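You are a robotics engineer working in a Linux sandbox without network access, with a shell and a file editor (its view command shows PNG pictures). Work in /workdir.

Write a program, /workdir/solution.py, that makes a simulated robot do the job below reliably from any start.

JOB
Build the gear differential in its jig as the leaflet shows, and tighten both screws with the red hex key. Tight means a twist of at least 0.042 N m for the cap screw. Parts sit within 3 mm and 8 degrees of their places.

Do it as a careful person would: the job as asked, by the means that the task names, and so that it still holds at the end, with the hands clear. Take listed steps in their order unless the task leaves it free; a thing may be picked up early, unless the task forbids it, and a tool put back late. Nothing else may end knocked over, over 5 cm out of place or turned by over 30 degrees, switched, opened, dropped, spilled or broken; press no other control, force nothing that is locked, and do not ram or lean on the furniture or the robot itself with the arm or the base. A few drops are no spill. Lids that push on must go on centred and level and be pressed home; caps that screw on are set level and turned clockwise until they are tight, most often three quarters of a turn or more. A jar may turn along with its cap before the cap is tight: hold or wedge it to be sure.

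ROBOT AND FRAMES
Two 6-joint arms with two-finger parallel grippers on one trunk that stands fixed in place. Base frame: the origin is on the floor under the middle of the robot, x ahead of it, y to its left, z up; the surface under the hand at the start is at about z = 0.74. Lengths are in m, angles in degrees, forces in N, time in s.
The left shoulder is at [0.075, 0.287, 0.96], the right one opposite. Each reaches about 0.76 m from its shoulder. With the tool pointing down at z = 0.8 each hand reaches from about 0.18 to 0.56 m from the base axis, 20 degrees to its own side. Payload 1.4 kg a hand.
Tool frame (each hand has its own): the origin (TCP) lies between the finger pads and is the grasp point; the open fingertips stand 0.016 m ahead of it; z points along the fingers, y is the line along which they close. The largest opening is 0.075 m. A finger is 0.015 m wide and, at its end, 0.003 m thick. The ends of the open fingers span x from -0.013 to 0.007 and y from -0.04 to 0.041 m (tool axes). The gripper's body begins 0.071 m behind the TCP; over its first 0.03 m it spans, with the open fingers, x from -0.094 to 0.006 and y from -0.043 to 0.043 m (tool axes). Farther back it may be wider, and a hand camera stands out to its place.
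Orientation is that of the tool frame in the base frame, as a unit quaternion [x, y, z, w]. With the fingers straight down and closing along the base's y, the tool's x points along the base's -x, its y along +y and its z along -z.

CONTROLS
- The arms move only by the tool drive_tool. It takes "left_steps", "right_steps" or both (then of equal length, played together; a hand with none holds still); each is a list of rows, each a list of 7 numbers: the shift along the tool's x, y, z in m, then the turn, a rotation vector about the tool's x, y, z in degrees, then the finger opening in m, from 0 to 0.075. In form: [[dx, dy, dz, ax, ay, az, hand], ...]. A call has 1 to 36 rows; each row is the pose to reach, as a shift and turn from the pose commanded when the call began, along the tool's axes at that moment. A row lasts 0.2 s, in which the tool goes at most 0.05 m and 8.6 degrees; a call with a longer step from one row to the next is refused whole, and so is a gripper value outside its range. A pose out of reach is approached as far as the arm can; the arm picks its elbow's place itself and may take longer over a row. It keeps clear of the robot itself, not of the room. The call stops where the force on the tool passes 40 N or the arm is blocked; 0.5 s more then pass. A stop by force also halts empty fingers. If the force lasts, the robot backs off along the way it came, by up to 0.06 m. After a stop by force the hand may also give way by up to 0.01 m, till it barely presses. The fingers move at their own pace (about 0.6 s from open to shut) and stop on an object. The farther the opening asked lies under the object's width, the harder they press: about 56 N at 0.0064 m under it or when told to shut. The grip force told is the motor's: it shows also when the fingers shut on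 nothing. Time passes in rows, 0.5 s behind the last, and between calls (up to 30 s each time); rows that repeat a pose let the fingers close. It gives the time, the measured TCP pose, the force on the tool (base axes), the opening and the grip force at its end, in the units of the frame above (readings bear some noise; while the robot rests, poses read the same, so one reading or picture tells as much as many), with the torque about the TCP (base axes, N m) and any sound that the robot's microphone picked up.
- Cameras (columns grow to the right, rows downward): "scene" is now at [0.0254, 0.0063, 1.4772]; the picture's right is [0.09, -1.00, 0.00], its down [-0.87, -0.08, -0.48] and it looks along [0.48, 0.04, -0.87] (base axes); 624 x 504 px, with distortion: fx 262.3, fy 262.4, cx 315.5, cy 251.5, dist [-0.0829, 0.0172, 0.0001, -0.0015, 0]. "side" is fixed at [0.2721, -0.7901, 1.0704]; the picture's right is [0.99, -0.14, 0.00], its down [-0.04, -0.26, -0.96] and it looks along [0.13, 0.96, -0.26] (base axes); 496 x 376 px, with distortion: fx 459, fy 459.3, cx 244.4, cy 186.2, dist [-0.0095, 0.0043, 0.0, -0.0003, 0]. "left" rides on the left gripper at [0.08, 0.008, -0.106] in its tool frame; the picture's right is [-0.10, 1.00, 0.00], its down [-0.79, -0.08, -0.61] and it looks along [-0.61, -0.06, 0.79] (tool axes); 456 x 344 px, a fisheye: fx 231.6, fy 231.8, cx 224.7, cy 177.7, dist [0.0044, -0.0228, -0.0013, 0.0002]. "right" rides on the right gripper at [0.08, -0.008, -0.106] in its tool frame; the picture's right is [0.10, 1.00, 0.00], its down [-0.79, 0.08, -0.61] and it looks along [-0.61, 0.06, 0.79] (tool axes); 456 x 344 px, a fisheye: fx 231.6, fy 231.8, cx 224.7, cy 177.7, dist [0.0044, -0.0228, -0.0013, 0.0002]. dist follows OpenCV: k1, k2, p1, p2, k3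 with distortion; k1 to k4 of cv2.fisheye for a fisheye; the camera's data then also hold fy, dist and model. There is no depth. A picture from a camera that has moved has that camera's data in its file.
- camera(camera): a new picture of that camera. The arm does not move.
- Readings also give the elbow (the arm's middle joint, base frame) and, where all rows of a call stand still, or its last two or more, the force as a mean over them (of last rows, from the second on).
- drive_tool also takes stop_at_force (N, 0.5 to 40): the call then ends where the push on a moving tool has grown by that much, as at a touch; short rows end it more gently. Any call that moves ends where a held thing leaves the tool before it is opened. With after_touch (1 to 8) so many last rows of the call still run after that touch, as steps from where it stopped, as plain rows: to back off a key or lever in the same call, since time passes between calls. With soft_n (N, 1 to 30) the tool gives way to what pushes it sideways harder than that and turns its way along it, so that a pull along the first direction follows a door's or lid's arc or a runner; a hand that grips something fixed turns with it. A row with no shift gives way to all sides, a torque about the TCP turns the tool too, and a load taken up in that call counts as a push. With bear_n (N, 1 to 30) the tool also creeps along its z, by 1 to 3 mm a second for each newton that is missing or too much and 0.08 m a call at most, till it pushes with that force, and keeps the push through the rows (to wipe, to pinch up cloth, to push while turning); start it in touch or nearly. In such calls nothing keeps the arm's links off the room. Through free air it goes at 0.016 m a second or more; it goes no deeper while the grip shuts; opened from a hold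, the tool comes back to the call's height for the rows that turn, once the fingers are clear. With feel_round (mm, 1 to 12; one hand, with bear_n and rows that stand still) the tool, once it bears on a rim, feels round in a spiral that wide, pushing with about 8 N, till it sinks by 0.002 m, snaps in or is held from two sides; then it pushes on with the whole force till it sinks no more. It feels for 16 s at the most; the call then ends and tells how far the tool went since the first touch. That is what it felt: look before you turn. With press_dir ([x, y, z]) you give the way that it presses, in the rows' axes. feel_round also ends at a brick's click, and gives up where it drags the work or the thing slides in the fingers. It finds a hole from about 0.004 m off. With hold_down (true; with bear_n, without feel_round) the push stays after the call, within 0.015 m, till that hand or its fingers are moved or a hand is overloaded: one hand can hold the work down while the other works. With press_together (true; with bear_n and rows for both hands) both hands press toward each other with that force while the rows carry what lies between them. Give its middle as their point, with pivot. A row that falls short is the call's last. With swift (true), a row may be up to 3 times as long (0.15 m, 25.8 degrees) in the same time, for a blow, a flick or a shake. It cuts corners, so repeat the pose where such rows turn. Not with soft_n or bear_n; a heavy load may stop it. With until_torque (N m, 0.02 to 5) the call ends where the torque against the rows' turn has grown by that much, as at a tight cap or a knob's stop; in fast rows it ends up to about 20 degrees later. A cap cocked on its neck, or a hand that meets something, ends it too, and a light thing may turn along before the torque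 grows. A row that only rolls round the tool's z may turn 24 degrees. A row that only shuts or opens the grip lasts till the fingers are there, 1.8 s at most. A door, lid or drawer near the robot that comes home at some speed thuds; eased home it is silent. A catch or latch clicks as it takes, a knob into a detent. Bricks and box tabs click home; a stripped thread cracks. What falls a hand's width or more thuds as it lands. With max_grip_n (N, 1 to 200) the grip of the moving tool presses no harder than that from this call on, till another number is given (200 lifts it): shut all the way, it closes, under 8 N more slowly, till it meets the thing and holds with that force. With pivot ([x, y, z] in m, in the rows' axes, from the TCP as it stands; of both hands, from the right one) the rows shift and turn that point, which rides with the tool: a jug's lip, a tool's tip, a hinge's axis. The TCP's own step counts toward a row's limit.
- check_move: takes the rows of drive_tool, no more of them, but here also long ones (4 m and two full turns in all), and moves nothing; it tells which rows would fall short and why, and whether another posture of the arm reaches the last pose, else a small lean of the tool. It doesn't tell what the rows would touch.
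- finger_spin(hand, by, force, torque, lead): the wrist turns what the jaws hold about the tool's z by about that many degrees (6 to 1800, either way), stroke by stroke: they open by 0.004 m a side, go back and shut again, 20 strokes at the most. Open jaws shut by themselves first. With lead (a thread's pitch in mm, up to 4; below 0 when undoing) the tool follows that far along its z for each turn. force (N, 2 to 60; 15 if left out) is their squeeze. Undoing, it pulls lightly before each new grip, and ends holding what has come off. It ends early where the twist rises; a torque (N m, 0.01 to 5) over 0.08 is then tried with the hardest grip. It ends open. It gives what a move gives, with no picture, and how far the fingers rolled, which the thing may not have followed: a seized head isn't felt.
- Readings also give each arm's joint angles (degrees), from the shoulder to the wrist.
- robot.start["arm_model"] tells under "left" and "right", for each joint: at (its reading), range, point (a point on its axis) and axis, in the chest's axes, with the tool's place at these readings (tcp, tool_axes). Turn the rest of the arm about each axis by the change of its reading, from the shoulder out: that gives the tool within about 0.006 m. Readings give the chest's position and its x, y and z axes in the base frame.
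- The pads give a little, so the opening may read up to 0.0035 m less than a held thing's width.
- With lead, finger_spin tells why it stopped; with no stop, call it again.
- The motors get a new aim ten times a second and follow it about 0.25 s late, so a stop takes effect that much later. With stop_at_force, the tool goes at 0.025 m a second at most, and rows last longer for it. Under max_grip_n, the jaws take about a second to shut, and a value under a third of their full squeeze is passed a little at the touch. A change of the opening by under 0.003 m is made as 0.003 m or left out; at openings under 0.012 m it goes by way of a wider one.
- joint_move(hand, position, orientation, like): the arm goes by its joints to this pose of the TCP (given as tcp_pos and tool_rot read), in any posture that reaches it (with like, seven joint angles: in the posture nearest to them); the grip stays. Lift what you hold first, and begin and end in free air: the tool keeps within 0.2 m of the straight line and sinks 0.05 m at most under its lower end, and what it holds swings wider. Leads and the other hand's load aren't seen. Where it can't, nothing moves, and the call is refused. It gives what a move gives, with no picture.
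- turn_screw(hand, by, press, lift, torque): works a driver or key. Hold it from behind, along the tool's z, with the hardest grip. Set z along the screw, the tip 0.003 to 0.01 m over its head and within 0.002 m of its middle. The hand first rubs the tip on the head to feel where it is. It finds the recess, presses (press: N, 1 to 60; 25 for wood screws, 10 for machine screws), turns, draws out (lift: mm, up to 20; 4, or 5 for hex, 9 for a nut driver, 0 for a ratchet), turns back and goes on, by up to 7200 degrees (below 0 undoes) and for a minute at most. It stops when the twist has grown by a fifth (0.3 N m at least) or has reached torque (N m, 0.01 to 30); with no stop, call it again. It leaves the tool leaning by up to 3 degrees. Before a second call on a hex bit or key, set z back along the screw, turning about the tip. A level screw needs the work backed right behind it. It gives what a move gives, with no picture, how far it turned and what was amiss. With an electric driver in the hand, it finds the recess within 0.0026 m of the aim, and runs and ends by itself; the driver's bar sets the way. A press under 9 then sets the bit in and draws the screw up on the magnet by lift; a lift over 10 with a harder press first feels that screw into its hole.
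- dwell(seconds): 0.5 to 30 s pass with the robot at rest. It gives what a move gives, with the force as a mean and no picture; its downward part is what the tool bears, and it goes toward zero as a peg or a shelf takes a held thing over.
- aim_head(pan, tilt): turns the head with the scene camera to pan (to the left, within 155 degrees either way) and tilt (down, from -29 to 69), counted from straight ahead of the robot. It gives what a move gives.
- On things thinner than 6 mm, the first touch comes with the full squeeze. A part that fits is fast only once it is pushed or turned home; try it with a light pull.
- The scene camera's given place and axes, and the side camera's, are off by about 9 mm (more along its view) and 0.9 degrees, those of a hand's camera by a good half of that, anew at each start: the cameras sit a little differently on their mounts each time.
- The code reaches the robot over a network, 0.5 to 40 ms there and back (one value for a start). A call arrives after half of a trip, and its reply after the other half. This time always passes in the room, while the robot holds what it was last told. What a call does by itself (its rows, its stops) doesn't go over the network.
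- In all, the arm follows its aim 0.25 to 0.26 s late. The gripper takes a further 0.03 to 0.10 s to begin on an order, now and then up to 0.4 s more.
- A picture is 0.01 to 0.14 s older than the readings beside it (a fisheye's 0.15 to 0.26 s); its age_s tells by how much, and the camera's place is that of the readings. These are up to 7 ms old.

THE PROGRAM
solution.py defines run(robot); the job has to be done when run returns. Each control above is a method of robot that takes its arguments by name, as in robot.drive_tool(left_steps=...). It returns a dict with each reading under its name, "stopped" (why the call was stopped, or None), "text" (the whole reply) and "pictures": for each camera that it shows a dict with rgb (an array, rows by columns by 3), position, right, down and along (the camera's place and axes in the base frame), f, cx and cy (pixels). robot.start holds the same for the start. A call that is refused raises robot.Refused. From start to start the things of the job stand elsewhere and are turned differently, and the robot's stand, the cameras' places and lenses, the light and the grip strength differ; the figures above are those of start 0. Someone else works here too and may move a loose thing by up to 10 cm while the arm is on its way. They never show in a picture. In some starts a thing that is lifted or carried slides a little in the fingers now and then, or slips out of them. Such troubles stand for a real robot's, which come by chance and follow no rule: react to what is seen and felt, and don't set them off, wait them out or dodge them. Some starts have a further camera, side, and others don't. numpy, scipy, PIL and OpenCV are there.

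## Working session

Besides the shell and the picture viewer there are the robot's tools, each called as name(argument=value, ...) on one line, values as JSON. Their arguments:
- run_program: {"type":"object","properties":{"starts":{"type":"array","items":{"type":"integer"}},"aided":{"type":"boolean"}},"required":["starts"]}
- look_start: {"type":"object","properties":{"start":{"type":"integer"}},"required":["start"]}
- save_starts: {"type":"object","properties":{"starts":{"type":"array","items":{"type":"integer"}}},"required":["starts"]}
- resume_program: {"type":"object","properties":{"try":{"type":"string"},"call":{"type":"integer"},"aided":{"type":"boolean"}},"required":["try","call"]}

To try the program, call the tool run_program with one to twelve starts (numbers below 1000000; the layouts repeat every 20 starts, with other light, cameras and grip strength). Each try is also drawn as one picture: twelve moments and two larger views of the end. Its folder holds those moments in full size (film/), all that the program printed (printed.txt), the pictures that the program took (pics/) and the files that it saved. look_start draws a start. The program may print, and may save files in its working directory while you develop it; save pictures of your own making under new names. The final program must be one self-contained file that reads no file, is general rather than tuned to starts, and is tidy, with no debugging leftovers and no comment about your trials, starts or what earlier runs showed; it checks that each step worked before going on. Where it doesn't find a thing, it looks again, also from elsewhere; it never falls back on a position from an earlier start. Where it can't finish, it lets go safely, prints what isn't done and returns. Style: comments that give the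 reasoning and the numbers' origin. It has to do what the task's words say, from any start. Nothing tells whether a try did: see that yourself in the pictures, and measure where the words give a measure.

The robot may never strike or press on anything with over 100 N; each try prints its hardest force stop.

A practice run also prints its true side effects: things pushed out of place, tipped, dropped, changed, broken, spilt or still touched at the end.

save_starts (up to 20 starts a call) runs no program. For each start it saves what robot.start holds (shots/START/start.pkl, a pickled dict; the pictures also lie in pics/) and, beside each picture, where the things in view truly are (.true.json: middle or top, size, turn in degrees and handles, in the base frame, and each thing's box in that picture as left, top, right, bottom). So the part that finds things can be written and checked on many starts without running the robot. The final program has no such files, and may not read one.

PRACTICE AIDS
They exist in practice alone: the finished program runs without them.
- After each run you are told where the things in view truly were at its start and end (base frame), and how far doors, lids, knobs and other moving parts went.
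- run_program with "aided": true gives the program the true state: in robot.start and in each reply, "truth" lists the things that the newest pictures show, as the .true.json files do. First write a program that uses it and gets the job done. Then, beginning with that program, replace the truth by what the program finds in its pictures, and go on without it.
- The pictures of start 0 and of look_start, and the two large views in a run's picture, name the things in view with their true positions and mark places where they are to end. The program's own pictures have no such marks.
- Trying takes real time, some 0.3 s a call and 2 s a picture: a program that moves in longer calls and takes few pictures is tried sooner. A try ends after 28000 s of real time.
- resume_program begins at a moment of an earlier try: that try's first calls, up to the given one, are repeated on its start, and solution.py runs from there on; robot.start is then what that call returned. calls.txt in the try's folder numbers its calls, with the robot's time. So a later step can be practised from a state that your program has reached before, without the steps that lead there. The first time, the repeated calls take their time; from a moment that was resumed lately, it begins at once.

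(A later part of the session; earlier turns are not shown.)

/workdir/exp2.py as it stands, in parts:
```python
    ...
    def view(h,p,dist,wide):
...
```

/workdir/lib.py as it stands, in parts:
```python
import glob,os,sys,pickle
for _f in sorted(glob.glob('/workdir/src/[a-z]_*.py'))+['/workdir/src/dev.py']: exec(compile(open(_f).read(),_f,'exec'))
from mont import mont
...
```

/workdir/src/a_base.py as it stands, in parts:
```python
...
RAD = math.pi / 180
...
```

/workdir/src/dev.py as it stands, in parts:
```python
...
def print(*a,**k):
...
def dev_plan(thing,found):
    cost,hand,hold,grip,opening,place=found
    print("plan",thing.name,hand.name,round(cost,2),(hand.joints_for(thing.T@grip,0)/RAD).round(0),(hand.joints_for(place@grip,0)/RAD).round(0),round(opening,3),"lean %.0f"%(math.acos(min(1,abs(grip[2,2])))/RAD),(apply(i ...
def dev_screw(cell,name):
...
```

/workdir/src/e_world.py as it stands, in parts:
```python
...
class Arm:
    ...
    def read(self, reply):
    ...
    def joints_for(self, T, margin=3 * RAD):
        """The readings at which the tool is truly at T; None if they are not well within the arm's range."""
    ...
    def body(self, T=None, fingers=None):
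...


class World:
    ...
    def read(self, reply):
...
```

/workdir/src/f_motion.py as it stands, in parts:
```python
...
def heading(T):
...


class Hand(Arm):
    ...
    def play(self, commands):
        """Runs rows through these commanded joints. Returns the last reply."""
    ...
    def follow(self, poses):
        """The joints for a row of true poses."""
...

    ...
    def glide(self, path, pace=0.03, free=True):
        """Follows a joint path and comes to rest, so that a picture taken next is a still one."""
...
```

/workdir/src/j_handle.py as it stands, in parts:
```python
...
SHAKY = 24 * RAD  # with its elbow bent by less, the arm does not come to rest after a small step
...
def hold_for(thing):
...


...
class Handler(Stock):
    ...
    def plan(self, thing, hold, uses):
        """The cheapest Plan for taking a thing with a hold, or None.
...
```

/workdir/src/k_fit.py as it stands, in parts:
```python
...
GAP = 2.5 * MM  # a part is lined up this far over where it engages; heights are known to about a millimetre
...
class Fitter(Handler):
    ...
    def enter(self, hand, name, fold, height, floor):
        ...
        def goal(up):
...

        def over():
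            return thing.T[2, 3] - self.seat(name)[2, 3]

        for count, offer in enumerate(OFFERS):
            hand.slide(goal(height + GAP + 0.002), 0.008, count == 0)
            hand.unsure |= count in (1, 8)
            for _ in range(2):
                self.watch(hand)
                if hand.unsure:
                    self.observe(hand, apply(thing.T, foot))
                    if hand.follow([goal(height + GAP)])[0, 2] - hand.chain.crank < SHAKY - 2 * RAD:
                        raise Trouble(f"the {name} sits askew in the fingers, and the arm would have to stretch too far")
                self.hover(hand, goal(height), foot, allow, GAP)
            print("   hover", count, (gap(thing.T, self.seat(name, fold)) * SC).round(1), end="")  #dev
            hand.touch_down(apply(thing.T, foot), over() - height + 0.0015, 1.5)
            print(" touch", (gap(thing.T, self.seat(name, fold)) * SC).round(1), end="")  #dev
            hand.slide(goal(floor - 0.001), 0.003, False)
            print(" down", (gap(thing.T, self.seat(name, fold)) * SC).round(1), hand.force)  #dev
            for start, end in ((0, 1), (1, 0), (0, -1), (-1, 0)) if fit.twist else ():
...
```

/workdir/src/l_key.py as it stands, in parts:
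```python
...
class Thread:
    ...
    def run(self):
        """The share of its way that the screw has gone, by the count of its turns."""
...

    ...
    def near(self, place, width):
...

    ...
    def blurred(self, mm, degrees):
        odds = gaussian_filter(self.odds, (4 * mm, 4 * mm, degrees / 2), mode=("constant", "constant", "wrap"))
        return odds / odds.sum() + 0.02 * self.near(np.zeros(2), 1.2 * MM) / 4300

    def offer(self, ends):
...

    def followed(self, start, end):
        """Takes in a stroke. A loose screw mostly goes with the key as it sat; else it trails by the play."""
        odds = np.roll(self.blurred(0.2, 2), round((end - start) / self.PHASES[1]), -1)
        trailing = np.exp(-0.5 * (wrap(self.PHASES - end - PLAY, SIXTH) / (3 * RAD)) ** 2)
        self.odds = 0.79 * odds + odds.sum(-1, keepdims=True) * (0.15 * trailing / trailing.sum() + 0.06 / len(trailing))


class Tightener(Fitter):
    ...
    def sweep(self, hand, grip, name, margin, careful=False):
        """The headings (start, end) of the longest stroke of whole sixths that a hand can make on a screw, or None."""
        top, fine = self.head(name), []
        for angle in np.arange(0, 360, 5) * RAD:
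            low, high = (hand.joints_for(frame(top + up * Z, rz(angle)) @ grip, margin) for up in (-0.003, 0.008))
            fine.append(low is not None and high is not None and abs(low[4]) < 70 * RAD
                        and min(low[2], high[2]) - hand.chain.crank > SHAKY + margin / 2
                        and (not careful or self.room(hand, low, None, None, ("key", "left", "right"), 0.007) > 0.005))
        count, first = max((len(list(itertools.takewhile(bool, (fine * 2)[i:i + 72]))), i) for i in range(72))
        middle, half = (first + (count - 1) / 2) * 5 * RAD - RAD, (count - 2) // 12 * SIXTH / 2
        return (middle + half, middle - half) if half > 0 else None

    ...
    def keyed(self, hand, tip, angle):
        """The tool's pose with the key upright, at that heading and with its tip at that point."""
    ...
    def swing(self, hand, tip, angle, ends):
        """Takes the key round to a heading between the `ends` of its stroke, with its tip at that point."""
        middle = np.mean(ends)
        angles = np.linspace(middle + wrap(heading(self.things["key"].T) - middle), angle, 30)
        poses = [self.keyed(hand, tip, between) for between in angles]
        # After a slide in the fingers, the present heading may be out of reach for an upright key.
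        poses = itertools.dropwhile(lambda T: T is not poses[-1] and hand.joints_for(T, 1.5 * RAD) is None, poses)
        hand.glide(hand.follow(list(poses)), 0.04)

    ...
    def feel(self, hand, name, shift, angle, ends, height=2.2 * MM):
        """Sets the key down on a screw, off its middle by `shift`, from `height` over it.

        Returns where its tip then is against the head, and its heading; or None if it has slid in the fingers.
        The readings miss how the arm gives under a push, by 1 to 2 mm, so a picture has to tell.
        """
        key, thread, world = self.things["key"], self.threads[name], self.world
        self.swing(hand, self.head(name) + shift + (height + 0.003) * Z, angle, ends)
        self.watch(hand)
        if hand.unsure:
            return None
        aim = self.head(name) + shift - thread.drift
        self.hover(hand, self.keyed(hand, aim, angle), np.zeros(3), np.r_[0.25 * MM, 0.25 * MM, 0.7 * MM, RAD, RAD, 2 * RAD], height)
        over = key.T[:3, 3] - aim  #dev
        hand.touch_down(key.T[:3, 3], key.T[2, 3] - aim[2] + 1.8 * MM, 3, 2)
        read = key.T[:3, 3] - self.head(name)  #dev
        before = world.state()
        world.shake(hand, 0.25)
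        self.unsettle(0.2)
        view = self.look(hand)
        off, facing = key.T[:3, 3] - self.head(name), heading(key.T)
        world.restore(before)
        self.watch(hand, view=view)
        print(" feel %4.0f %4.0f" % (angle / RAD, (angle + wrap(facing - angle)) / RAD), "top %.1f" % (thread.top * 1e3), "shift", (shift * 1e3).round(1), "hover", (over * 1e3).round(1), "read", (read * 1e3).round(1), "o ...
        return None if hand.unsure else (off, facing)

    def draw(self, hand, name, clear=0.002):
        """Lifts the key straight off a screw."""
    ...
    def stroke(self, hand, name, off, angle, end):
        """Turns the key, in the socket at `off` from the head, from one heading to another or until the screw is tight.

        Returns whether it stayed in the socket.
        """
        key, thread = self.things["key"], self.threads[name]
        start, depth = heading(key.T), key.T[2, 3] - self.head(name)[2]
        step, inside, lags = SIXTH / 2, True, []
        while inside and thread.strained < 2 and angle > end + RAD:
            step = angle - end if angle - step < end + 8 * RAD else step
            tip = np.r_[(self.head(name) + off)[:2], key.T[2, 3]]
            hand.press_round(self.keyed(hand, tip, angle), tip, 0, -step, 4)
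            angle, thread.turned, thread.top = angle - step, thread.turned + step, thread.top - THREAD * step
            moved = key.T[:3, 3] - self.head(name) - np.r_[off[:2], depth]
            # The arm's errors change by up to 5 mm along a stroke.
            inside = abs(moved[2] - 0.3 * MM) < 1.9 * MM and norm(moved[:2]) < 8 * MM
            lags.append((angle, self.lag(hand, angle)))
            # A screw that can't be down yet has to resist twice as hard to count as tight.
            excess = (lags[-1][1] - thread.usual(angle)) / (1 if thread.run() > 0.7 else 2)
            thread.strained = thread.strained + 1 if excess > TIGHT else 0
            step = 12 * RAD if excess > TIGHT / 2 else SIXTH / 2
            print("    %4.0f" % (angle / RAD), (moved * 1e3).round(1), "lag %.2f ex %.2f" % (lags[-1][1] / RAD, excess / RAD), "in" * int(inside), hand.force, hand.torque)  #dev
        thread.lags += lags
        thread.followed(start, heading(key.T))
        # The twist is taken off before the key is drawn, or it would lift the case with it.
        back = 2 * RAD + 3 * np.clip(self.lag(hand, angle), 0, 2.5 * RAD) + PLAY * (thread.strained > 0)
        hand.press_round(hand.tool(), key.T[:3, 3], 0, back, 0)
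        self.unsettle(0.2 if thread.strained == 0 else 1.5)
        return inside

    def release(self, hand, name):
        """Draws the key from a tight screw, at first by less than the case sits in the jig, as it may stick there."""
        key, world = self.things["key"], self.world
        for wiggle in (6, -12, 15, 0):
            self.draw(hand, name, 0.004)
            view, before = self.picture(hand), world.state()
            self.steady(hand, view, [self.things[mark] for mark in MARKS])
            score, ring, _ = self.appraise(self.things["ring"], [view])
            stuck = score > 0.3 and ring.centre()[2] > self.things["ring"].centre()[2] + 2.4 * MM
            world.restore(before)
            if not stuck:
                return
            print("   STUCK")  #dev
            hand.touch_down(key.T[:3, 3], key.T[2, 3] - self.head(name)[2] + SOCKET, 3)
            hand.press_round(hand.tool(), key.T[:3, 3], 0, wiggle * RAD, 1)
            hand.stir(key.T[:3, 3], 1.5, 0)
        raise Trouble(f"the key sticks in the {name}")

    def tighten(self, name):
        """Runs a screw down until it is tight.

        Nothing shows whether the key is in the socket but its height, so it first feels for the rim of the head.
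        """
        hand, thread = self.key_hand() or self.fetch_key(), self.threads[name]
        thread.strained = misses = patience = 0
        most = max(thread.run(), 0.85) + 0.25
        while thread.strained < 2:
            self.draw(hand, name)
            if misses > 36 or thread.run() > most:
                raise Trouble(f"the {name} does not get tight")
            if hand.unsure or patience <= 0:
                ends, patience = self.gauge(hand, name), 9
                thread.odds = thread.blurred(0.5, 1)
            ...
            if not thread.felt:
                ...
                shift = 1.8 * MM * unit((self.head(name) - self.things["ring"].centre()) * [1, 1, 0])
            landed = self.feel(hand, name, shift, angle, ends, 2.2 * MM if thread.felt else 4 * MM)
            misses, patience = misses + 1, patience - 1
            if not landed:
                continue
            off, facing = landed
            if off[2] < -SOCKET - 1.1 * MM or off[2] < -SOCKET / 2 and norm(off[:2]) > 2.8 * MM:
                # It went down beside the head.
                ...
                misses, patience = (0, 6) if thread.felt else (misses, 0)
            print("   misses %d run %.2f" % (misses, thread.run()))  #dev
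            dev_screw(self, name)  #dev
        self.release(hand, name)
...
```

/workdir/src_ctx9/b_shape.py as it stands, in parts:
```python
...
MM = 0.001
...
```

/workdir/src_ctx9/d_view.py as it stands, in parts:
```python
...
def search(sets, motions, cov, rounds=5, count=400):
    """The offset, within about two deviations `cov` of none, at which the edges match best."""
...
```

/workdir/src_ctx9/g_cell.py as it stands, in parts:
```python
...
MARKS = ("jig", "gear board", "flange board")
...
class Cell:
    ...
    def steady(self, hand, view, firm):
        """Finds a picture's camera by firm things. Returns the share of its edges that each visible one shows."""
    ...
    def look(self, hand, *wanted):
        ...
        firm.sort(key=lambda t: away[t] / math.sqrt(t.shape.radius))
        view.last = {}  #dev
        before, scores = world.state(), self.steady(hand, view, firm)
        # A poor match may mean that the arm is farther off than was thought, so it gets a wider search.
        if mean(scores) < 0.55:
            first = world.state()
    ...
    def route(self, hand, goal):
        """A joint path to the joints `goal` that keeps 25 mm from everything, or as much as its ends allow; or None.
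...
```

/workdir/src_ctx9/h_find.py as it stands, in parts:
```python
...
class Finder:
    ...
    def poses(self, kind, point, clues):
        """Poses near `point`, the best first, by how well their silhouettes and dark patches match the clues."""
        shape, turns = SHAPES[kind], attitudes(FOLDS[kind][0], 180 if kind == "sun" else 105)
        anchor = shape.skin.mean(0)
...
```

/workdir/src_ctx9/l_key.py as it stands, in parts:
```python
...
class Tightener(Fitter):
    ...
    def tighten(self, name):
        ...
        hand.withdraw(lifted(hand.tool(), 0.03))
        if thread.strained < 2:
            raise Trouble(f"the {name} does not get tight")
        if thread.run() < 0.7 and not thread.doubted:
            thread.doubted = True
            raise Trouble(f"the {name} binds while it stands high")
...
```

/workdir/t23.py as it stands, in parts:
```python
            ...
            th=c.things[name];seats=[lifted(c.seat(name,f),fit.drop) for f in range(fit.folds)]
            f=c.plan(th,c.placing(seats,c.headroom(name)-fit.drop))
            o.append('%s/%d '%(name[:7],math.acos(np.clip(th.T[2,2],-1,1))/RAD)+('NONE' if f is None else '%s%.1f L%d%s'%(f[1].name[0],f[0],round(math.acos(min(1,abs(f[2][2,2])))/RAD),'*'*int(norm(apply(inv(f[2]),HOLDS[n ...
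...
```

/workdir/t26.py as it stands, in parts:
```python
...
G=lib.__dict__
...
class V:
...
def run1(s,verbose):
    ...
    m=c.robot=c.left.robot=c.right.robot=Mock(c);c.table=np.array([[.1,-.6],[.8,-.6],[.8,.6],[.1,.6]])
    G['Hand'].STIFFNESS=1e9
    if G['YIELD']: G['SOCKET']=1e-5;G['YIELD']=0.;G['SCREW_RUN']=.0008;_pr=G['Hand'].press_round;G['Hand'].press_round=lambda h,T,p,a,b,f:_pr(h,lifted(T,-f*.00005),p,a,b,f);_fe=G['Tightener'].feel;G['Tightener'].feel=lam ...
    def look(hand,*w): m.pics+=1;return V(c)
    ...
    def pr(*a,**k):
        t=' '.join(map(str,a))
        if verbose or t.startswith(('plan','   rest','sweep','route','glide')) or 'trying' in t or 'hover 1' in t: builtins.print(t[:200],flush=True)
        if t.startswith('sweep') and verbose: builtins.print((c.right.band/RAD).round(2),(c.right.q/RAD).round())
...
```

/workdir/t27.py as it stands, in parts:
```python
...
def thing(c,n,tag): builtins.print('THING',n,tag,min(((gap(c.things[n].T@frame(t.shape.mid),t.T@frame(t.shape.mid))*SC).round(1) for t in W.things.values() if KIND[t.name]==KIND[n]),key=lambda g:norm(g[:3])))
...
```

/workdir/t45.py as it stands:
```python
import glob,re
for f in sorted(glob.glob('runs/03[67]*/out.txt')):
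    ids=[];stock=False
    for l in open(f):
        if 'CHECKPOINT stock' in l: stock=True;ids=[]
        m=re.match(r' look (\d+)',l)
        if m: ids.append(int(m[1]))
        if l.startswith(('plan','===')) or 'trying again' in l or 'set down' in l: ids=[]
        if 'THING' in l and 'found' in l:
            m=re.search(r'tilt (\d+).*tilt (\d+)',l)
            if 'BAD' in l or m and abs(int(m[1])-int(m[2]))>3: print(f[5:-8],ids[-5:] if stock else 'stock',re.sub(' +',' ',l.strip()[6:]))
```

```bash
cd /workdir; cat > ed.py <<'EOF'
def sub(f,a,b,n=1):
    s=open(f).read(); assert s.count(a)>=1,(f,a); assert n!=1 or s.count(a)==1,(f,a,s.count(a)); open(f,'w').write(s.replace(a,b))
EOF
python3 - <<'EOF'
from ed import sub
f='src/l_key.py'
sub(f,'''        odds = gaussian_filter(self.odds, (4 * mm, 4 * mm, degrees / 2), mode=("constant", "constant", "wrap"))
        return odds / odds.sum() + 0.02 * self.near(np.zeros(2), 1.2 * MM) / 4300
''','''        """The odds after a chance change of that size, with a fiftieth left for anything else."""
        odds = gaussian_filter(self.odds, (4 * mm, 4 * mm, degrees / 2), mode=("constant", "constant", "wrap"))
        anywhere = self.near(np.zeros(2), 1.2 * MM) * np.ones(len(self.PHASES))
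        return odds / odds.sum() + 0.02 * anywhere / anywhere.sum()
''')
sub(f,'''    def followed(self, start, end):
        """Takes in a stroke. A loose screw mostly goes with the key as it sat; else it trails by the play."""
        odds = np.roll(self.blurred(0.2, 2), round((end - start) / self.PHASES[1]), -1)
''','''    def followed(self, start, end, inside):
        """Takes in a stroke. A loose screw mostly goes with the key as it sat; else it trails by the play."""
        odds = np.roll(self.blurred(0.2, 2 if inside else 60), round((end - start) / self.PHASES[1]), -1)
''')
sub(f,'thread.followed(start, heading(key.T))','thread.followed(start, heading(key.T), inside)')
sub(f,'for up in (-0.003, 0.008))','for up in (-0.005, 0.008))')
sub(f,'''            self.steady(hand, view, [self.things[mark] for mark in MARKS])
''','''            view.last = {}  #dev
            self.steady(hand, view, [self.things[mark] for mark in MARKS])
            view.own = hand.body()[:1]
''')
sub(f,'''            self.draw(hand, name)
            if misses > 36''','''            if misses > 36''')
sub(f,'''            landed = self.feel(hand, name, shift, angle, ends, 2.2 * MM if thread.felt else 4 * MM)
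            misses, patience = misses + 1, patience - 1
            if not landed:
                continue
            off, facing = landed
            if off[2] <''','''            off, facing = self.feel(hand, name, shift, angle, ends, 2.2 * MM if thread.felt else 4 * MM)
            misses, patience = misses + 1, patience - 1
            if hand.unsure:
                patience = 0
            elif off[2] <''')
sub(f,'''            print("   misses %d run %.2f" % (misses, thread.run()))  #dev
''','''            if thread.strained < 2:
                self.draw(hand, name)
            print("   misses %d run %.2f" % (misses, thread.run()))  #dev
''')
sub(f,'''        Returns where its tip then is against the head, and its heading; or None if it has slid in the fingers.
''','''        Returns where its tip then is against the head, and its heading, unless it has slid in the fingers.
''')
sub(f,'''        if hand.unsure:
            return None
''','''        if hand.unsure:
            return None, None
''')
sub(f,'return None if hand.unsure else (off, facing)','return off, facing')
sub('src/k_fit.py','if hand.follow([goal(height + GAP)])[0, 2] - hand.chain.crank < SHAKY - 2 * RAD:','if name != "key" and hand.follow([goal(height + GAP)])[0, 2] - hand.chain.crank < SHAKY - 2 * RAD:')
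sub('src/h_find.py','180 if kind == "sun" else 105','180 if kind in ("sun", "screw") else 105')
# mocks
import re
s=open('t26.py').read()
s=re.sub(r"    if G\['YIELD'\]:.*\n","    G['crept']=lambda *a:None;G['Tightener'].release=lambda s,h,n:s.draw(h,n,.004);V.T=None\n",s)
s=s.replace("t.startswith(('plan','   rest'","t.startswith(('strokes','plan','   rest'")
open('t26.py','w').write(s)
s=open('t27.py').read()
s=re.sub(r"G\['Hand'\].STIFFNESS=1e9;.*\n","G['Hand'].STIFFNESS=1e9\n",s)
open('t27.py','w').write(s)
sub('t23.py','c.plan(th,c.placing','c.plan(th,hold_for(th),c.placing')
sub('src/dev.py','"lean %.0f"%','"bend %.0f %.0f"%tuple((hand.joints_for(T@grip,0)[2]-hand.chain.crank)/RAD for T in (thing.T,place)),"lean %.0f"%')
EOF
nproc; export OMP_NUM_THREADS=1 OPENBLAS_NUM_THREADS=1; (time python3 t26.py 4 > /tmp/m1.txt 2>&1 & python3 t26.py 1 > /tmp/m2.txt 2>&1; wait); cut -c1-190 /tmp/m1.txt; grep -E "strokes|sweep|==|Err|trying" /tmp/m2.txt | cut -c1-150
```

```text
2
#### layout 4
plan case right 3.29 [ 33.  42. 112. -18. -36. -51.] [ 34.  51.  95.  57. -28.  48.] 0.07 bend 98 81 lean 35 [0. 0. 8.] to [250. -40. 740.] tilt 0
   rest 0.7 [250. -40. 740.] [-0.  0.  1.]
   rest 0.7 [250. -40. 740.] [-0. -0.  1.]
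   rest 0.8 [250. -40. 740.] [-0.  0.  1.]
   rest inf [250. -38. 742.] [ 0.  -0.1  1. ]
   rest 1.4 [250.  60. 740.] [-0.  0.  1.]
   rest 1.8 [250.  60. 740.] [-0.  0.  1.]
   rest inf [350. -20. 740.] [-0.  0.  1.]
   rest 2.1 [350. -20. 740.] [ 0. -0.  1.]
   rest 2.2 [350. -20. 740.] [-0.  0.  1.]
   rest 2.3 [350. -20. 740.] [ 0. -0.  1.]
   rest inf [261. -21. 766.] [-0.5 -0.9  0.1]
   rest 9.2 [239. -21. 766.] [ 0.5 -0.9  0.1]
   rest inf [261.  79. 766.] [-0.5 -0.9  0.1]
   rest inf [254.  82. 766.] [-0.2 -1.   0.1]
   rest 9.8 [239.  79. 766.] [ 0.5 -0.9  0.1]
   rest 10.2 [367.  -6. 766.] [-0.8 -0.6  0.1]
   rest inf [371. -12. 766.] [-0.9 -0.3  0.1]
   rest 10.4 [354.   2. 766.] [-0.2 -1.   0.1]
plan case right 1.17 [ 54.  24. 125.  18.  -7. -30.] [ 31.  60.  52.  53.  -4. -13.] 0.07 bend 111 38 lean 15 [-0. -0.  8.] to [505. -30. 768.] tilt 0
== case calls 47 pics 25 t 106 cpu 7
plan lower sun left 2.22 [  3.  30. 116.   9.   1.   3.] [-37.  56.  57.  41.  -3.  -6.] 0.044 bend 102 43 lean 25 [ 0.   0.  11.5] to [505. -30. 784.] tilt 0
== lower sun calls 77 pics 39 t 169 cpu 9
plan cross left 3.97 [-12.  57.  67.  46.  23.  66.] [-36.  56.  56.  41.   4.   8.] 0.044 bend 53 43 lean 25 [ 3.  -0.  14.7] to [505. -30. 806.] tilt 0
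== cross calls 98 pics 53 t 216 cpu 11
plan upper sun left 1.41 [-8. 45. 87. 22.  3.  7.] [-37.  56.  54.  44.  -3.  -6.] 0.024 bend 73 40 lean 25 [ 0. -0.  8.] to [505. -30. 843.] tilt 0
== upper sun calls 120 pics 67 t 263 cpu 13
plan gasket right 3.19 [ 20.  51.  81.  52.   3. -40.] [  37.   57.   55.   65.    5. -113.] 0.07 bend 67 41 lean 5 [-0.  -0.  13.5] to [505. -30. 810.] tilt 0
== gasket calls 147 pics 81 t 325 cpu 21
plan ring right 2.4 [21. 64. 53. 46. 13.  1.] [31. 46. 73. 35.  1.  1.] 0.035 bend 40 59 lean 25 [ 0.  0. 13.] to [505. -30. 808.] tilt 0
== ring calls 171 pics 97 t 379 cpu 23
plan first screw right 2.91 [ 21.  33. 113.   8.   2.   5.] [ 31.  54.  59.  48. -17. -42.] 0.023 bend 99 45 lean 25 [ 0.  0. 13.] to [505.  -8. 806.] tilt 0
== first screw calls 194 pics 111 t 432 cpu 28
plan second screw right 1.79 [-14.  60.  62.  59.  -4.  61.] [ 23.  53.  60.  64.  -5. 113.] 0.023 bend 48 46 lean 5 [ 0. -0. 13.] to [505. -52. 806.] tilt 0
== second screw calls 216 pics 125 t 498 cpu 36
strokes [120. 120. 120. 120.  60. 120.] [np.float64(11.8), np.float64(9.1)] True
plan key right 9.14 [ -7.  50.  70.  53. -40. -79.] [ -7.  48.  69.  55. -40. -80.] 0.045 bend 56 56 lean 40 [ 0. -0. -4.] to [ 546. -291.  758.] tilt 0
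Traceback (most recent call last):
  File "/workdir/t26.py", line 62, in run1
    try: c.build();c.tidy()
         ~~~~~~~^^
  File "/workdir/src/m_job.py", line 52, in build
    self.attempt(*step)
    ~~~~~~~~~~~~^^^^^^^
  File "/workdir/src/m_job.py", line 39, in attempt
    return step(*arguments)
  File "/workdir/src/l_key.py", line 303, in tighten
    ends, patience = self.gauge(hand, name), 9
                     ~~~~~~~~~~^^^^^^^^^^^^
  File "/workdir/src/l_key.py", line 194, in gauge
    self.swing(hand, tip, stroke[0], stroke)
    ~~~~~~~~~~^^^^^^^^^^^^^^^^^^^^^^^^^^^^^^
  File "/workdir/src/l_key.py", line 169, in swing
    hand.glide(hand.follow(list(poses)), 0.04)
                           ~~~~^^^^^^^
  File "/workdir/src/l_key.py", line 168, in <lambda>
    poses = itertools.dropwhile(lambda T: T is not poses[-1] and hand.joints_for(T, 1.5 * RAD) is None, poses)
                                                   ~~~~~^^^^
TypeError: 'itertools.dropwhile' object is not subscriptable
behold left 0 [-19.  27.  71.  78.  -4. -59.] [34. 35. 79. 26.  1.  2.] (40, 0, 0.025, 0, array([-19.,  27.,  71.,  78.,  -4., -59.]))
== case calls 25 pics 14 t 51 cpu 3
== lower sun calls 49 pics 28 t 103 cpu 6
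== cross calls 69 pics 42 t 147 cpu 7
== upper sun calls 91 pics 56 t 194 cpu 9
== gasket calls 121 pics 70 t 254 cpu 13
== ring calls 149 pics 86 t 312 cpu 16
== first screw calls 173 pics 100 t 369 cpu 20
== second screw calls 198 pics 114 t 433 cpu 25
strokes [180. 180. 180. 180. 180. 180.] [np.float64(3.8), np.float64(4.5)] False
TypeError: 'itertools.dropwhile' object is not subscriptable
real	0m41.229s
user	0m40.250s
sys	0m0.188s
```

```bash
cd /workdir; python3 - <<'EOF'
from ed import sub
f='src/l_key.py'
sub(f,'''        poses = [self.keyed(hand, tip, between) for between in angles]
''','''        *way, goal = (self.keyed(hand, tip, between) for between in angles)
''')
sub(f,'''        poses = itertools.dropwhile(lambda T: T is not poses[-1] and hand.joints_for(T, 1.5 * RAD) is None, poses)
        hand.glide(hand.follow(list(poses)), 0.04)
''','''        way = itertools.dropwhile(lambda T: hand.joints_for(T, 1.5 * RAD) is None, way)
        hand.glide(hand.follow([*way, goal]), 0.04)
''')
EOF
cat > mk.sh <<'EOF'
export OMP_NUM_THREADS=1 OPENBLAS_NUM_THREADS=1
(python3 t26.py $1 > /tmp/m1.txt 2>&1 & python3 t26.py $2 > /tmp/m2.txt 2>&1; wait); python3 mks.py
EOF
cat > mks.py <<'EOF'
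import re
for l in open('/tmp/m1.txt').readlines()+open('/tmp/m2.txt').readlines():
    l=l.strip()
    if l.startswith('####'): print('\n'+l[12:],end=': ')
    m=re.search(r'plan (.*?) (left|right).*bend (\d+) (\d+)',l)
    if m and min(int(m[3]),int(m[4]))<32: print('BEND',m[1],m[3],m[4],end='; ')
    if l.startswith('strokes'): print(re.sub(r'np.float64|\.(?=[ \]])','',l[8:]),end='; ')
    if re.search(r'trying|Error|Trouble:|== cup|incomplete|route.* -\d\d\.',l): print(l[:90],end='; ')
EOF
(bash mk.sh "4 1 0 2 3 5 6 7 8 9" "10 11 12 13 14 15 16 17 18 19" > /tmp/mk.out 2>&1 &) ; python3 t45.py | cut -c1-170 | head -50
```

```text
036_start81 stock cross found 0.75 [459.5 141.5 747.6] tilt 9 yaw 55 | truth [0.5 0.5 0.4] tilt 5 yaw 54
036_start81 [124, 126, 128] cross found 0.72 [459.5 141.4 747.8] tilt 9 yaw 54 | truth [0.5 0.6 0.2] tilt 5 yaw 54
036_start81 [437, 439, 441, 443] first screw found 0.91 [ 309.4 -237.2 747.8] tilt 11 yaw 1 | truth [-0.4 0.2 9.2] tilt 180 yaw 145 BAD
036_start81 [441, 443, 445, 447, 449] first screw found 0.65 [ 304.4 -237.1 745.8] tilt 33 yaw 0 | truth [ 4.6 0.1 11.2] tilt 180 yaw 145 BAD
036_start81 [452, 454, 456] first screw found 0.79 [ 308.4 -231.1 746.7] tilt 53 yaw -1 | truth [ 0.6 -5.9 10.3] tilt 180 yaw 145 BAD
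036_start82 stock cup found 0.67 [236. 176.8 746.7] tilt 95 yaw 100 | truth [-0. 0.2 1.3] tilt 88 yaw -96 BAD
036_start82 [1067, 1069, 1071] cup found 0.53 [235.8 177. 747.7] tilt 92 yaw 88 | truth [0.2 0. 0.3] tilt 88 yaw -96
036_start82 [1074, 1076, 1078] cup found 0.48 [235.1 181.2 750.5] tilt 93 yaw -116 | truth [ 0.9 -4.2 -2.5] tilt 88 yaw -96 BAD
036_start82 [1081, 1083, 1085] cup found 0.52 [235.9 181. 750. ] tilt 93 yaw 85 | truth [ 0.1 -4. -2. ] tilt 88 yaw -96 BAD
036_start82 [1356, 1358, 1360, 1362, 1364] cup found 0.58 [231.6 181.7 748.2] tilt 95 yaw 95 | truth [ 0.4 0.3 -0.2] tilt 88 yaw -94 BAD
036_start82 [1383, 1385, 1388, 1390, 1392] cup found 0.51 [232.3 181.7 747.7] tilt 96 yaw 84 | truth [-0.3 0.3 0.3] tilt 88 yaw -94 BAD
036_start86 stock cup found 0.48 [514.4 427.3 753.2] tilt 28 yaw 100 | truth [ 3.6 3.7 -5.2] tilt 90 yaw -5 BAD
036_start86 [2505, 2507, 2509] key found 0.75 [583.4 14.9 748.7] tilt 94 yaw 83 | truth [-1.4 0.1 -1.7] tilt 90 yaw 84
036_start86 [2512, 2514, 2516] key found 0.77 [583.3 15.1 748.9] tilt 94 yaw 83 | truth [-1.3 -0.1 -1.9] tilt 90 yaw 84
036_start95 [549, 551, 553] key found 0.95 [ 430.3 -285.4 793.3] tilt 11 yaw 90 | truth [-9.3 0.4 1.7] tilt 0 yaw -90 BAD
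036_start95 [2588, 2590, 2592] bearing found 0.72 [ 309. -262.9 759.2] tilt 8 yaw 1 | truth [ 1. -1.1 0.8] tilt 0 yaw -89 BAD
036_start99 [1545, 1547, 1549] cup found 0.54 [305.4 166.2 750.2] tilt 84 yaw -7 | truth [-1.4 -0.2 -2.2] tilt 88 yaw -17
037_start102 [194, 196, 198, 200, 202] upper sun found 0.65 [360.1 204. 766. ] tilt 166 yaw -58 | truth [-0.1 4. 1. ] tilt 180 yaw -85 BAD
037_start103 stock second screw found 0.97 [ 420.9 -342.9 747.7] tilt 8 yaw -1 | truth [ 0.1 -0.1 1.3] tilt 0 yaw 178 BAD
037_start103 [171, 173, 175, 177] cross found 0.84 [426. 96. 753.3] tilt 0 yaw 7 | truth [-0. -0. 1.7] tilt 4 yaw 8
037_start103 [175, 177, 179, 181, 183] cross found 0.81 [425.8 96. 754.2] tilt 0 yaw 8 | truth [0.2 0. 0.8] tilt 4 yaw 8
037_start106 stock upper sun found 0.80 [497.6 376.3 765.9] tilt 170 yaw -179 | truth [1.4 0.7 1.1] tilt 180 yaw -92 BAD
037_start106 [139, 141, 143, 145, 147] lower sun found 0.64 [406.8 448.1 762.2] tilt 165 yaw -180 | truth [ 2.2 -1.1 -3.2] tilt 180 yaw -75 BAD
037_start109 [227, 229, 231, 233, 235] upper sun found 0.54 [581.4 63.4 749.3] tilt 74 yaw -15 | truth [-126.4 56.6 27.7] tilt 0 yaw 26 BAD
037_start109 [323, 325, 327, 329, 331] upper sun found 0.53 [579.9 63.1 750.4] tilt 74 yaw -17 | truth [-124.9 56.9 26.6] tilt 0 yaw 26 BAD
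037_start109 [359, 361, 363, 365, 367] upper sun found 0.55 [583.2 63.6 749.2] tilt 74 yaw -13 | truth [-128.2 56.4 27.8] tilt 0 yaw 26 BAD
037_start109 [455, 457, 459, 461, 463] upper sun found 0.56 [581.9 63.9 748.8] tilt 72 yaw -14 | truth [-126.9 56.1 28.2] tilt 0 yaw 26 BAD
037_start109 [491, 493, 495, 497, 499] upper sun found 0.50 [580.2 63.3 750. ] tilt 74 yaw -10 | truth [-125.2 56.7 27. ] tilt 0 yaw 26 BAD
037_start109 [527, 529, 531, 533, 535] upper sun found 0.57 [584.2 64. 749.2] tilt 74 yaw -15 | truth [-129.2 56. 27.8] tilt 0 yaw 26 BAD
037_start109 [564, 566, 568, 570, 572] upper sun found 0.46 [558.9 49.5 761. ] tilt 21 yaw -3 | truth [-103.9 70.5 16. ] tilt 0 yaw 26 BAD
037_start109 [600, 602, 604, 606, 608] upper sun found 0.49 [580.9 63.6 749.4] tilt 74 yaw -13 | truth [-125.9 56.4 27.6] tilt 0 yaw 26 BAD
037_start109 [636, 638, 640, 642, 644] upper sun found 0.56 [580.9 62.9 750.3] tilt 72 yaw -7 | truth [-125.9 57.1 26.7] tilt 0 yaw 26 BAD
037_start111 stock lower sun found 0.64 [312.4 275.7 761. ] tilt 19 yaw 1 | truth [-1.4 3.3 -2. ] tilt 0 yaw 84 BAD
037_start118 stock second screw found 0.82 [ 586.9 -286.6 748.6] tilt 9 yaw 0 | truth [ 0.1 -0.4 0.4] tilt 0 yaw -13 BAD
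037_start118 [659, 661, 663] key found 0.68 [ 519.4 -272.1 793.6] tilt 10 yaw 91 | truth [-7.4 -0.9 1.4] tilt 0 yaw -89 BAD
037_start119 stock second screw found 0.85 [ 355. -290.9 747.3] tilt 19 yaw -0 | truth [-1. 1.9 1.7] tilt 0 yaw 167 BAD
037_start119 [1026, 1028, 1030, 1032, 1034] key found 0.50 [538.2 80.5 757.7] tilt 98 yaw 4 | truth [ 8.8 -5.5 -10.7] tilt 90 yaw 173 BAD
037_start119 [1039, 1041, 1043, 1045, 1047] key found 0.50 [538.2 82.9 757.7] tilt 94 yaw 4 | truth [ 8.8 -7.9 -10.7] tilt 90 yaw 173 BAD
037_start119 [1118, 1120, 1122, 1124, 1126] key found 0.56 [541.5 80.2 750.4] tilt 89 yaw 1 | truth [ 5.5 -5.2 -3.4] tilt 90 yaw 173 BAD
037_start119 [1129, 1131, 1133] key found 0.54 [546.6 81.6 753.1] tilt 90 yaw 169 | truth [ 0.4 -6.6 -6.1] tilt 90 yaw 173 BAD
037_start119 [1131, 1133, 1135, 1137, 1139] key found 0.67 [546.1 78.9 747.3] tilt 87 yaw -6 | truth [ 0.9 -3.9 -0.3] tilt 90 yaw 173 BAD
037_start119 [1155, 1157, 1159] key found 0.48 [553. 40.5 763.2] tilt 60 yaw 24 | truth [ -6. 34.5 -16.2] tilt 90 yaw 173 BAD
037_start119 [1175, 1177, 1179] key found 0.50 [543.6 80.4 748.1] tilt 81 yaw -1 | truth [ 3.4 -5.4 -1.1] tilt 90 yaw 173 BAD
037_start119 [1186, 1188, 1190, 1192, 1194] key found 0.58 [548.3 74.8 742. ] tilt 86 yaw -7 | truth [-1.3 0.2 5. ] tilt 90 yaw 173 BAD
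```

```bash
cd /workdir; cat t45.py; grep -n -B14 "key found 0.68" runs/037_start118/out.txt | cut -c1-200; grep -n -B16 "upper sun found 0.65" runs/037_start102/out.txt | cut -c1-200
```

```text
import glob,re
for f in sorted(glob.glob('runs/03[67]*/out.txt')):
    ids=[];stock=False
    for l in open(f):
        if 'CHECKPOINT stock' in l: stock=True;ids=[]
        m=re.match(r' look (\d+)',l)
        if m: ids.append(int(m[1]))
        if l.startswith(('plan','===')) or 'trying again' in l or 'set down' in l: ids=[]
        if 'THING' in l and 'found' in l:
            m=re.search(r'tilt (\d+).*tilt (\d+)',l)
            if 'BAD' in l or m and abs(int(m[1])-int(m[2]))>3: print(f[5:-8],ids[-5:] if stock else 'stock',re.sub(' +',' ',l.strip()[6:]))
739-  THING second screw placed [504.1 -52.  814.6] tilt 0 yaw 15 | truth [0.9 0.  0.4] tilt 0 yaw 48
740-=== CHECKPOINT second screw call 656 t 1229.6 real 2218 cpu 227 MB 314
741- look 659 right flange board 0.93|key 0.50 [ 0.3 -0.4 -0.6  0.6 -0.2 -0.5] v1.7 m1 
742- look 661 right flange board 0.92|jig 0.72|key 0.49 [ 0.7  0.2 -1.7 -0.  -0.  -0.7] v1.1 m5 
743- look 663 right flange board 0.92|jig 0.63|gear board 0.94|key 0.54 [ 0.  -0.2  0.   0.   0.1 -0. ] v0.9 m0 
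744-   spot key [ 523. -291.  837.] 0.54
745-     pose 0.39 0.43 4 4.0 [ 520.4 -273.2  792.7] tilt 0 rest -2.1
746-     pose 0.44 0.50 4 4.0 [ 527.5 -272.6  793.6] tilt 10 rest -0.8
747-     pose 0.33 0.35 4 4.0 [ 532.7 -287.1  794.6] tilt 27 rest 4.1
748-     pose 0.32 0.34 4 4.0 [ 526.7 -257.5  798.1] tilt 26 rest 7.1
749-     pose 0.35 0.39 4 4.0 [ 516.5 -273.3  794. ] tilt 4 rest -0.8
750-     pose 0.25 0.16 4 4.0 [ 514.3 -286.8  795.7] tilt 22 rest 3.7
751-     pose 0.32 0.24 4 4.0 [ 516.5 -263.3  792.9] tilt 15 rest -0.8
752-     pose 0.20 0.17 4 4.0 [ 543.  -284.9  795.2] tilt 39 rest 12.5
753:  THING key found 0.68 [ 519.4 -272.1  793.6] tilt 10 yaw 91 | truth [-7.4 -0.9  1.4] tilt 0 yaw -89 BAD
294-     pose -0.09 0.41 4 1.5 [ 306.2 -206.5  775. ] tilt 13 rest -1.9
295-     pose -0.10 0.40 4 1.4 [ 330.6 -197.2  749.3] tilt 92 rest -5.4
296-     pose -0.05 0.34 4 1.3 [ 325.5 -205.5  754.2] tilt 155 rest -6.0
297-     pose -0.03 0.17 4 1.5 [ 320.3 -211.7  758.4] tilt 165 rest -3.9
298-     pose -0.11 0.33 4 1.7 [ 329.1 -204.1  749.8] tilt 83 rest -4.3
299-     pose -0.13 0.25 4 1.6 [ 318.  -210.7  758.7] tilt 138 rest -4.3
300-     pose -0.04 0.34 4 1.5 [ 325.1 -203.2  748.2] tilt 87 rest -5.1
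301-     pose -0.12 0.39 4 1.7 [ 315.  -201.9  755.2] tilt 148 rest -5.0
302-     pose 0.01 0.36 5 4.6 [360.5 205.4 754.7] tilt 13 rest -4.5
303-     pose 0.08 0.40 5 4.3 [358.2 208.  751.1] tilt 91 rest -3.8
304-     pose 0.11 0.44 5 4.3 [358.5 210.3 757.6] tilt 127 rest -3.9
305-     pose -0.03 0.34 5 4.5 [366.8 198.2 753.4] tilt 94 rest -3.9
306-     pose 0.05 0.42 5 4.3 [362.1 205.3 746.7] tilt 69 rest -3.9
307-     pose 0.08 0.50 5 4.2 [362.5 208.5 749.1] tilt 115 rest -10.0
308-     pose 0.12 0.46 5 4.4 [359.4 208.8 760.6] tilt 137 rest -3.9
309-     pose 0.07 0.41 5 4.5 [362.6 202.9 766.7] tilt 139 rest -1.7
310:  THING upper sun found 0.65 [360.1 204.  766. ] tilt 166 yaw -58 | truth [-0.1  4.   1. ] tilt 180 yaw -85 BAD
```

```bash
cd /workdir; grep -n -E "THING|trying|spot sun|pose" runs/037_start109/out.txt | cut -c1-150 | sed -n '/spot sun/,$p' | head -75
```

```text
67:   spot sun [472. 250. 746.] 0.64
68:   spot sun [427. 472. 746.] 0.59
69:   spot sun [427. 445. 784.] 0.54
70:   spot sun [454. 268. 768.] 0.35
71:   spot sun [430. 256. 755.] 0.33
72:   spot sun [514. 361. 768.] 0.27
73:   spot sun [490. 619. 784.] 0.23
74:     pose 0.22 0.38 2 0.5 [466.6 255.6 755.8] tilt 0 rest -4.7
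75:     pose 0.09 0.59 2 0.2 [458.5 250.3 763. ] tilt 140 rest -4.3
76:     pose 0.38 0.30 2 0.5 [460.5 247.2 758.2] tilt 116 rest -3.8
77:     pose 0.28 0.57 2 0.3 [461.4 243.8 756.8] tilt 136 rest -3.9
78:     pose 0.32 0.54 2 0.4 [459.8 245.6 756.3] tilt 88 rest -4.7
79:     pose 0.15 0.38 2 0.3 [460.7 245.9 760.2] tilt 143 rest -3.9
80:     pose 0.30 0.59 2 0.4 [466.2 249.2 761.6] tilt 164 rest -4.4
81:     pose 0.09 0.54 2 0.2 [461.3 258.1 763.5] tilt 130 rest -4.7
82:     pose 0.61 0.78 3 3.0 [428.3 454.  758.2] tilt 0 rest -0.8
83:     pose 0.56 0.61 3 3.0 [428.5 459.9 757.4] tilt 27 rest -0.8
84:     pose 0.54 0.49 3 2.8 [426.2 465.1 761.5] tilt 58 rest 8.5
85:     pose 0.61 0.78 3 3.0 [428.3 454.  758.2] tilt 0 rest -0.8
86:     pose 0.58 0.75 4 3.4 [428.5 453.8 758.5] tilt 0 rest -0.6
87:     pose 0.53 0.36 4 3.2 [425.2 462.1 767.8] tilt 64 rest 16.3
88:     pose 0.54 0.60 4 3.4 [428.5 460.1 757.6] tilt 28 rest -0.5
89:     pose 0.54 0.40 4 3.2 [427.2 463.9 768.5] tilt 71 rest 18.8
90:  THING lower sun found 1.02 [428.9 459.4 758.2] tilt 0 yaw 0 | truth [ 0.1 -1.4  0.8] tilt 0 yaw 26
95:     pose 0.52 0.74 5 5.0 [500.6 427.9 750.9] tilt 0 rest -0.1
96:     pose 0.52 0.73 5 5.0 [500.6 428.  750.8] tilt 0 rest -0.2
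97:     pose 0.52 0.73 5 5.0 [500.6 428.  750.8] tilt 0 rest -0.2
98:     pose 0.42 0.62 5 5.0 [501.5 430.1 749.4] tilt 13 rest -3.1
100:     pose 0.24 0.24 5 5.0 [497.7 425.2 748. ] tilt 90 rest 0.0
101:  THING cup found 0.94 [501.3 433.8 750.9] tilt 0 yaw 21 | truth [-0.3 -0.8  0.1] tilt 0 yaw 112
109:     pose 0.12 0.29 3 1.3 [475.2 254.3 749. ] tilt 0 rest -0.1
110:     pose -0.00 0.24 3 1.3 [473.4 254.6 747.9] tilt 60 rest -3.9
111:     pose 0.09 0.24 3 1.3 [472.8 256.  749.8] tilt 104 rest -3.2
112:     pose 0.05 0.00 3 1.6 [472.  255.2 743.1] tilt 90 rest -3.5
113:     pose 0.10 0.00 3 1.3 [475.2 249.8 743.1] tilt 90 rest -3.5
114:     pose 0.00 0.16 3 1.3 [473.2 254.2 745.3] tilt 105 rest -3.8
115:     pose 0.11 0.17 3 1.4 [467.3 258.8 749.4] tilt 44 rest -3.8
116:     pose -0.45 0.38 3 0.7 [470.6 253.  745.3] tilt 73 rest -3.9
117:     pose 0.65 0.98 5 5.0 [490.9 -80.2 755.5] tilt 0 rest -1.3
118:     pose 0.65 0.98 5 5.0 [490.9 -80.2 755.6] tilt 0 rest -1.2
119:     pose 0.65 0.98 5 5.0 [490.9 -80.2 755.5] tilt 0 rest -1.3
120:     pose 0.65 0.98 5 5.0 [490.9 -80.2 755.6] tilt 0 rest -1.2
121:     pose 0.61 0.97 4 3.5 [ 402.9 -191.6  755.9] tilt 0 rest -0.9
122:     pose 0.61 0.97 4 3.5 [ 402.9 -191.6  755.8] tilt 0 rest -1.0
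123:     pose 0.61 0.97 4 3.5 [ 402.9 -191.6  755.8] tilt 0 rest -1.0
124:     pose 0.61 0.97 4 3.5 [ 402.9 -191.6  755.8] tilt 0 rest -1.0
125:  THING first screw found 1.21 [ 406.9 -186.3  755.8] tilt 0 yaw 0 | truth [ 0.1 -0.7  1.2] tilt 0 yaw -10
126:  THING second screw found 1.24 [494.3 -74.4 755.6] tilt 0 yaw 0 | truth [-0.3 -0.6  1.4] tilt 0 yaw 143
141:   spot sun [463. 256. 746.] 0.9
142:   spot sun [433. 256. 755.] 0.81
143:   spot sun [421. -86. 746.] 0.39
144:   spot sun [ 415. -143.  746.] 0.33
145:     pose 0.23 0.40 2 0.6 [464.1 258.4 758.8] tilt 0 rest -4.7
146:     pose 0.34 0.37 2 0.5 [462.7 246.6 761.3] tilt 156 rest -3.9
147:     pose 0.26 0.55 2 0.4 [460.9 258.9 764. ] tilt 132 rest -4.7
148:     pose 0.41 0.63 2 0.6 [460.  246.1 753.6] tilt 70 rest -4.7
149:     pose 0.23 0.33 2 1.5 [467.7 258.  750.2] tilt 61 rest -3.8
150:     pose 0.19 0.50 2 0.4 [465.1 254.1 757.1] tilt 146 rest -4.6
151:     pose 0.20 0.60 2 0.4 [459.6 253.1 764.4] tilt 145 rest -4.5
152:     pose 0.31 0.64 2 0.5 [458.9 246.7 757.5] tilt 120 rest -3.9
153:     pose -0.31 0.25 5 0.2 [450.2 255.7 755.6] tilt 0 rest -4.7
154:     pose -0.12 0.41 5 0.5 [459.6 254.1 752.7] tilt 73 rest -4.7
155:     pose 0.06 0.40 5 0.5 [450.7 246.8 756.7] tilt 88 rest -4.7
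156:     pose 0.05 0.18 5 0.6 [449.8 249.7 757.4] tilt 178 rest -2.9
157:     pose -0.04 0.32 5 0.4 [450.1 247.4 759.6] tilt 150 rest -3.9
158:     pose 0.03 0.40 5 0.5 [451.3 246.7 756.5] tilt 93 rest -4.6
159:     pose -0.01 0.46 5 0.5 [446.1 240.5 749.8] tilt 78 rest -3.8
160:     pose -0.27 0.27 5 0.3 [451.  256.1 757.7] tilt 136 rest -4.3
161:     pose -0.07 0.06 4 2.1 [411.7 -68.9 752.9] tilt 9 rest -6.3
162:     pose -0.07 0.12 4 1.7 [406.4 -80.3 753.9] tilt 78 rest -4.3
163:     pose -0.08 0.16 4 1.3 [409.7 -78.8 754.8] tilt 99 rest -4.2
164:     pose -0.07 0.31 4 1.3 [419.3 -73.  749.2] tilt 94 rest -5.9
165:     pose -0.07 0.23 4 1.1 [403.7 -81.  747.7] tilt 75 rest -4.3
166:     pose -0.07 0.26 4 1.2 [395.5 -78.6 753.6] tilt 66 rest -4.3
167:     pose -0.05 0.25 4 1.4 [404.1 -82.3 760.5] tilt 180 rest -2.7
```

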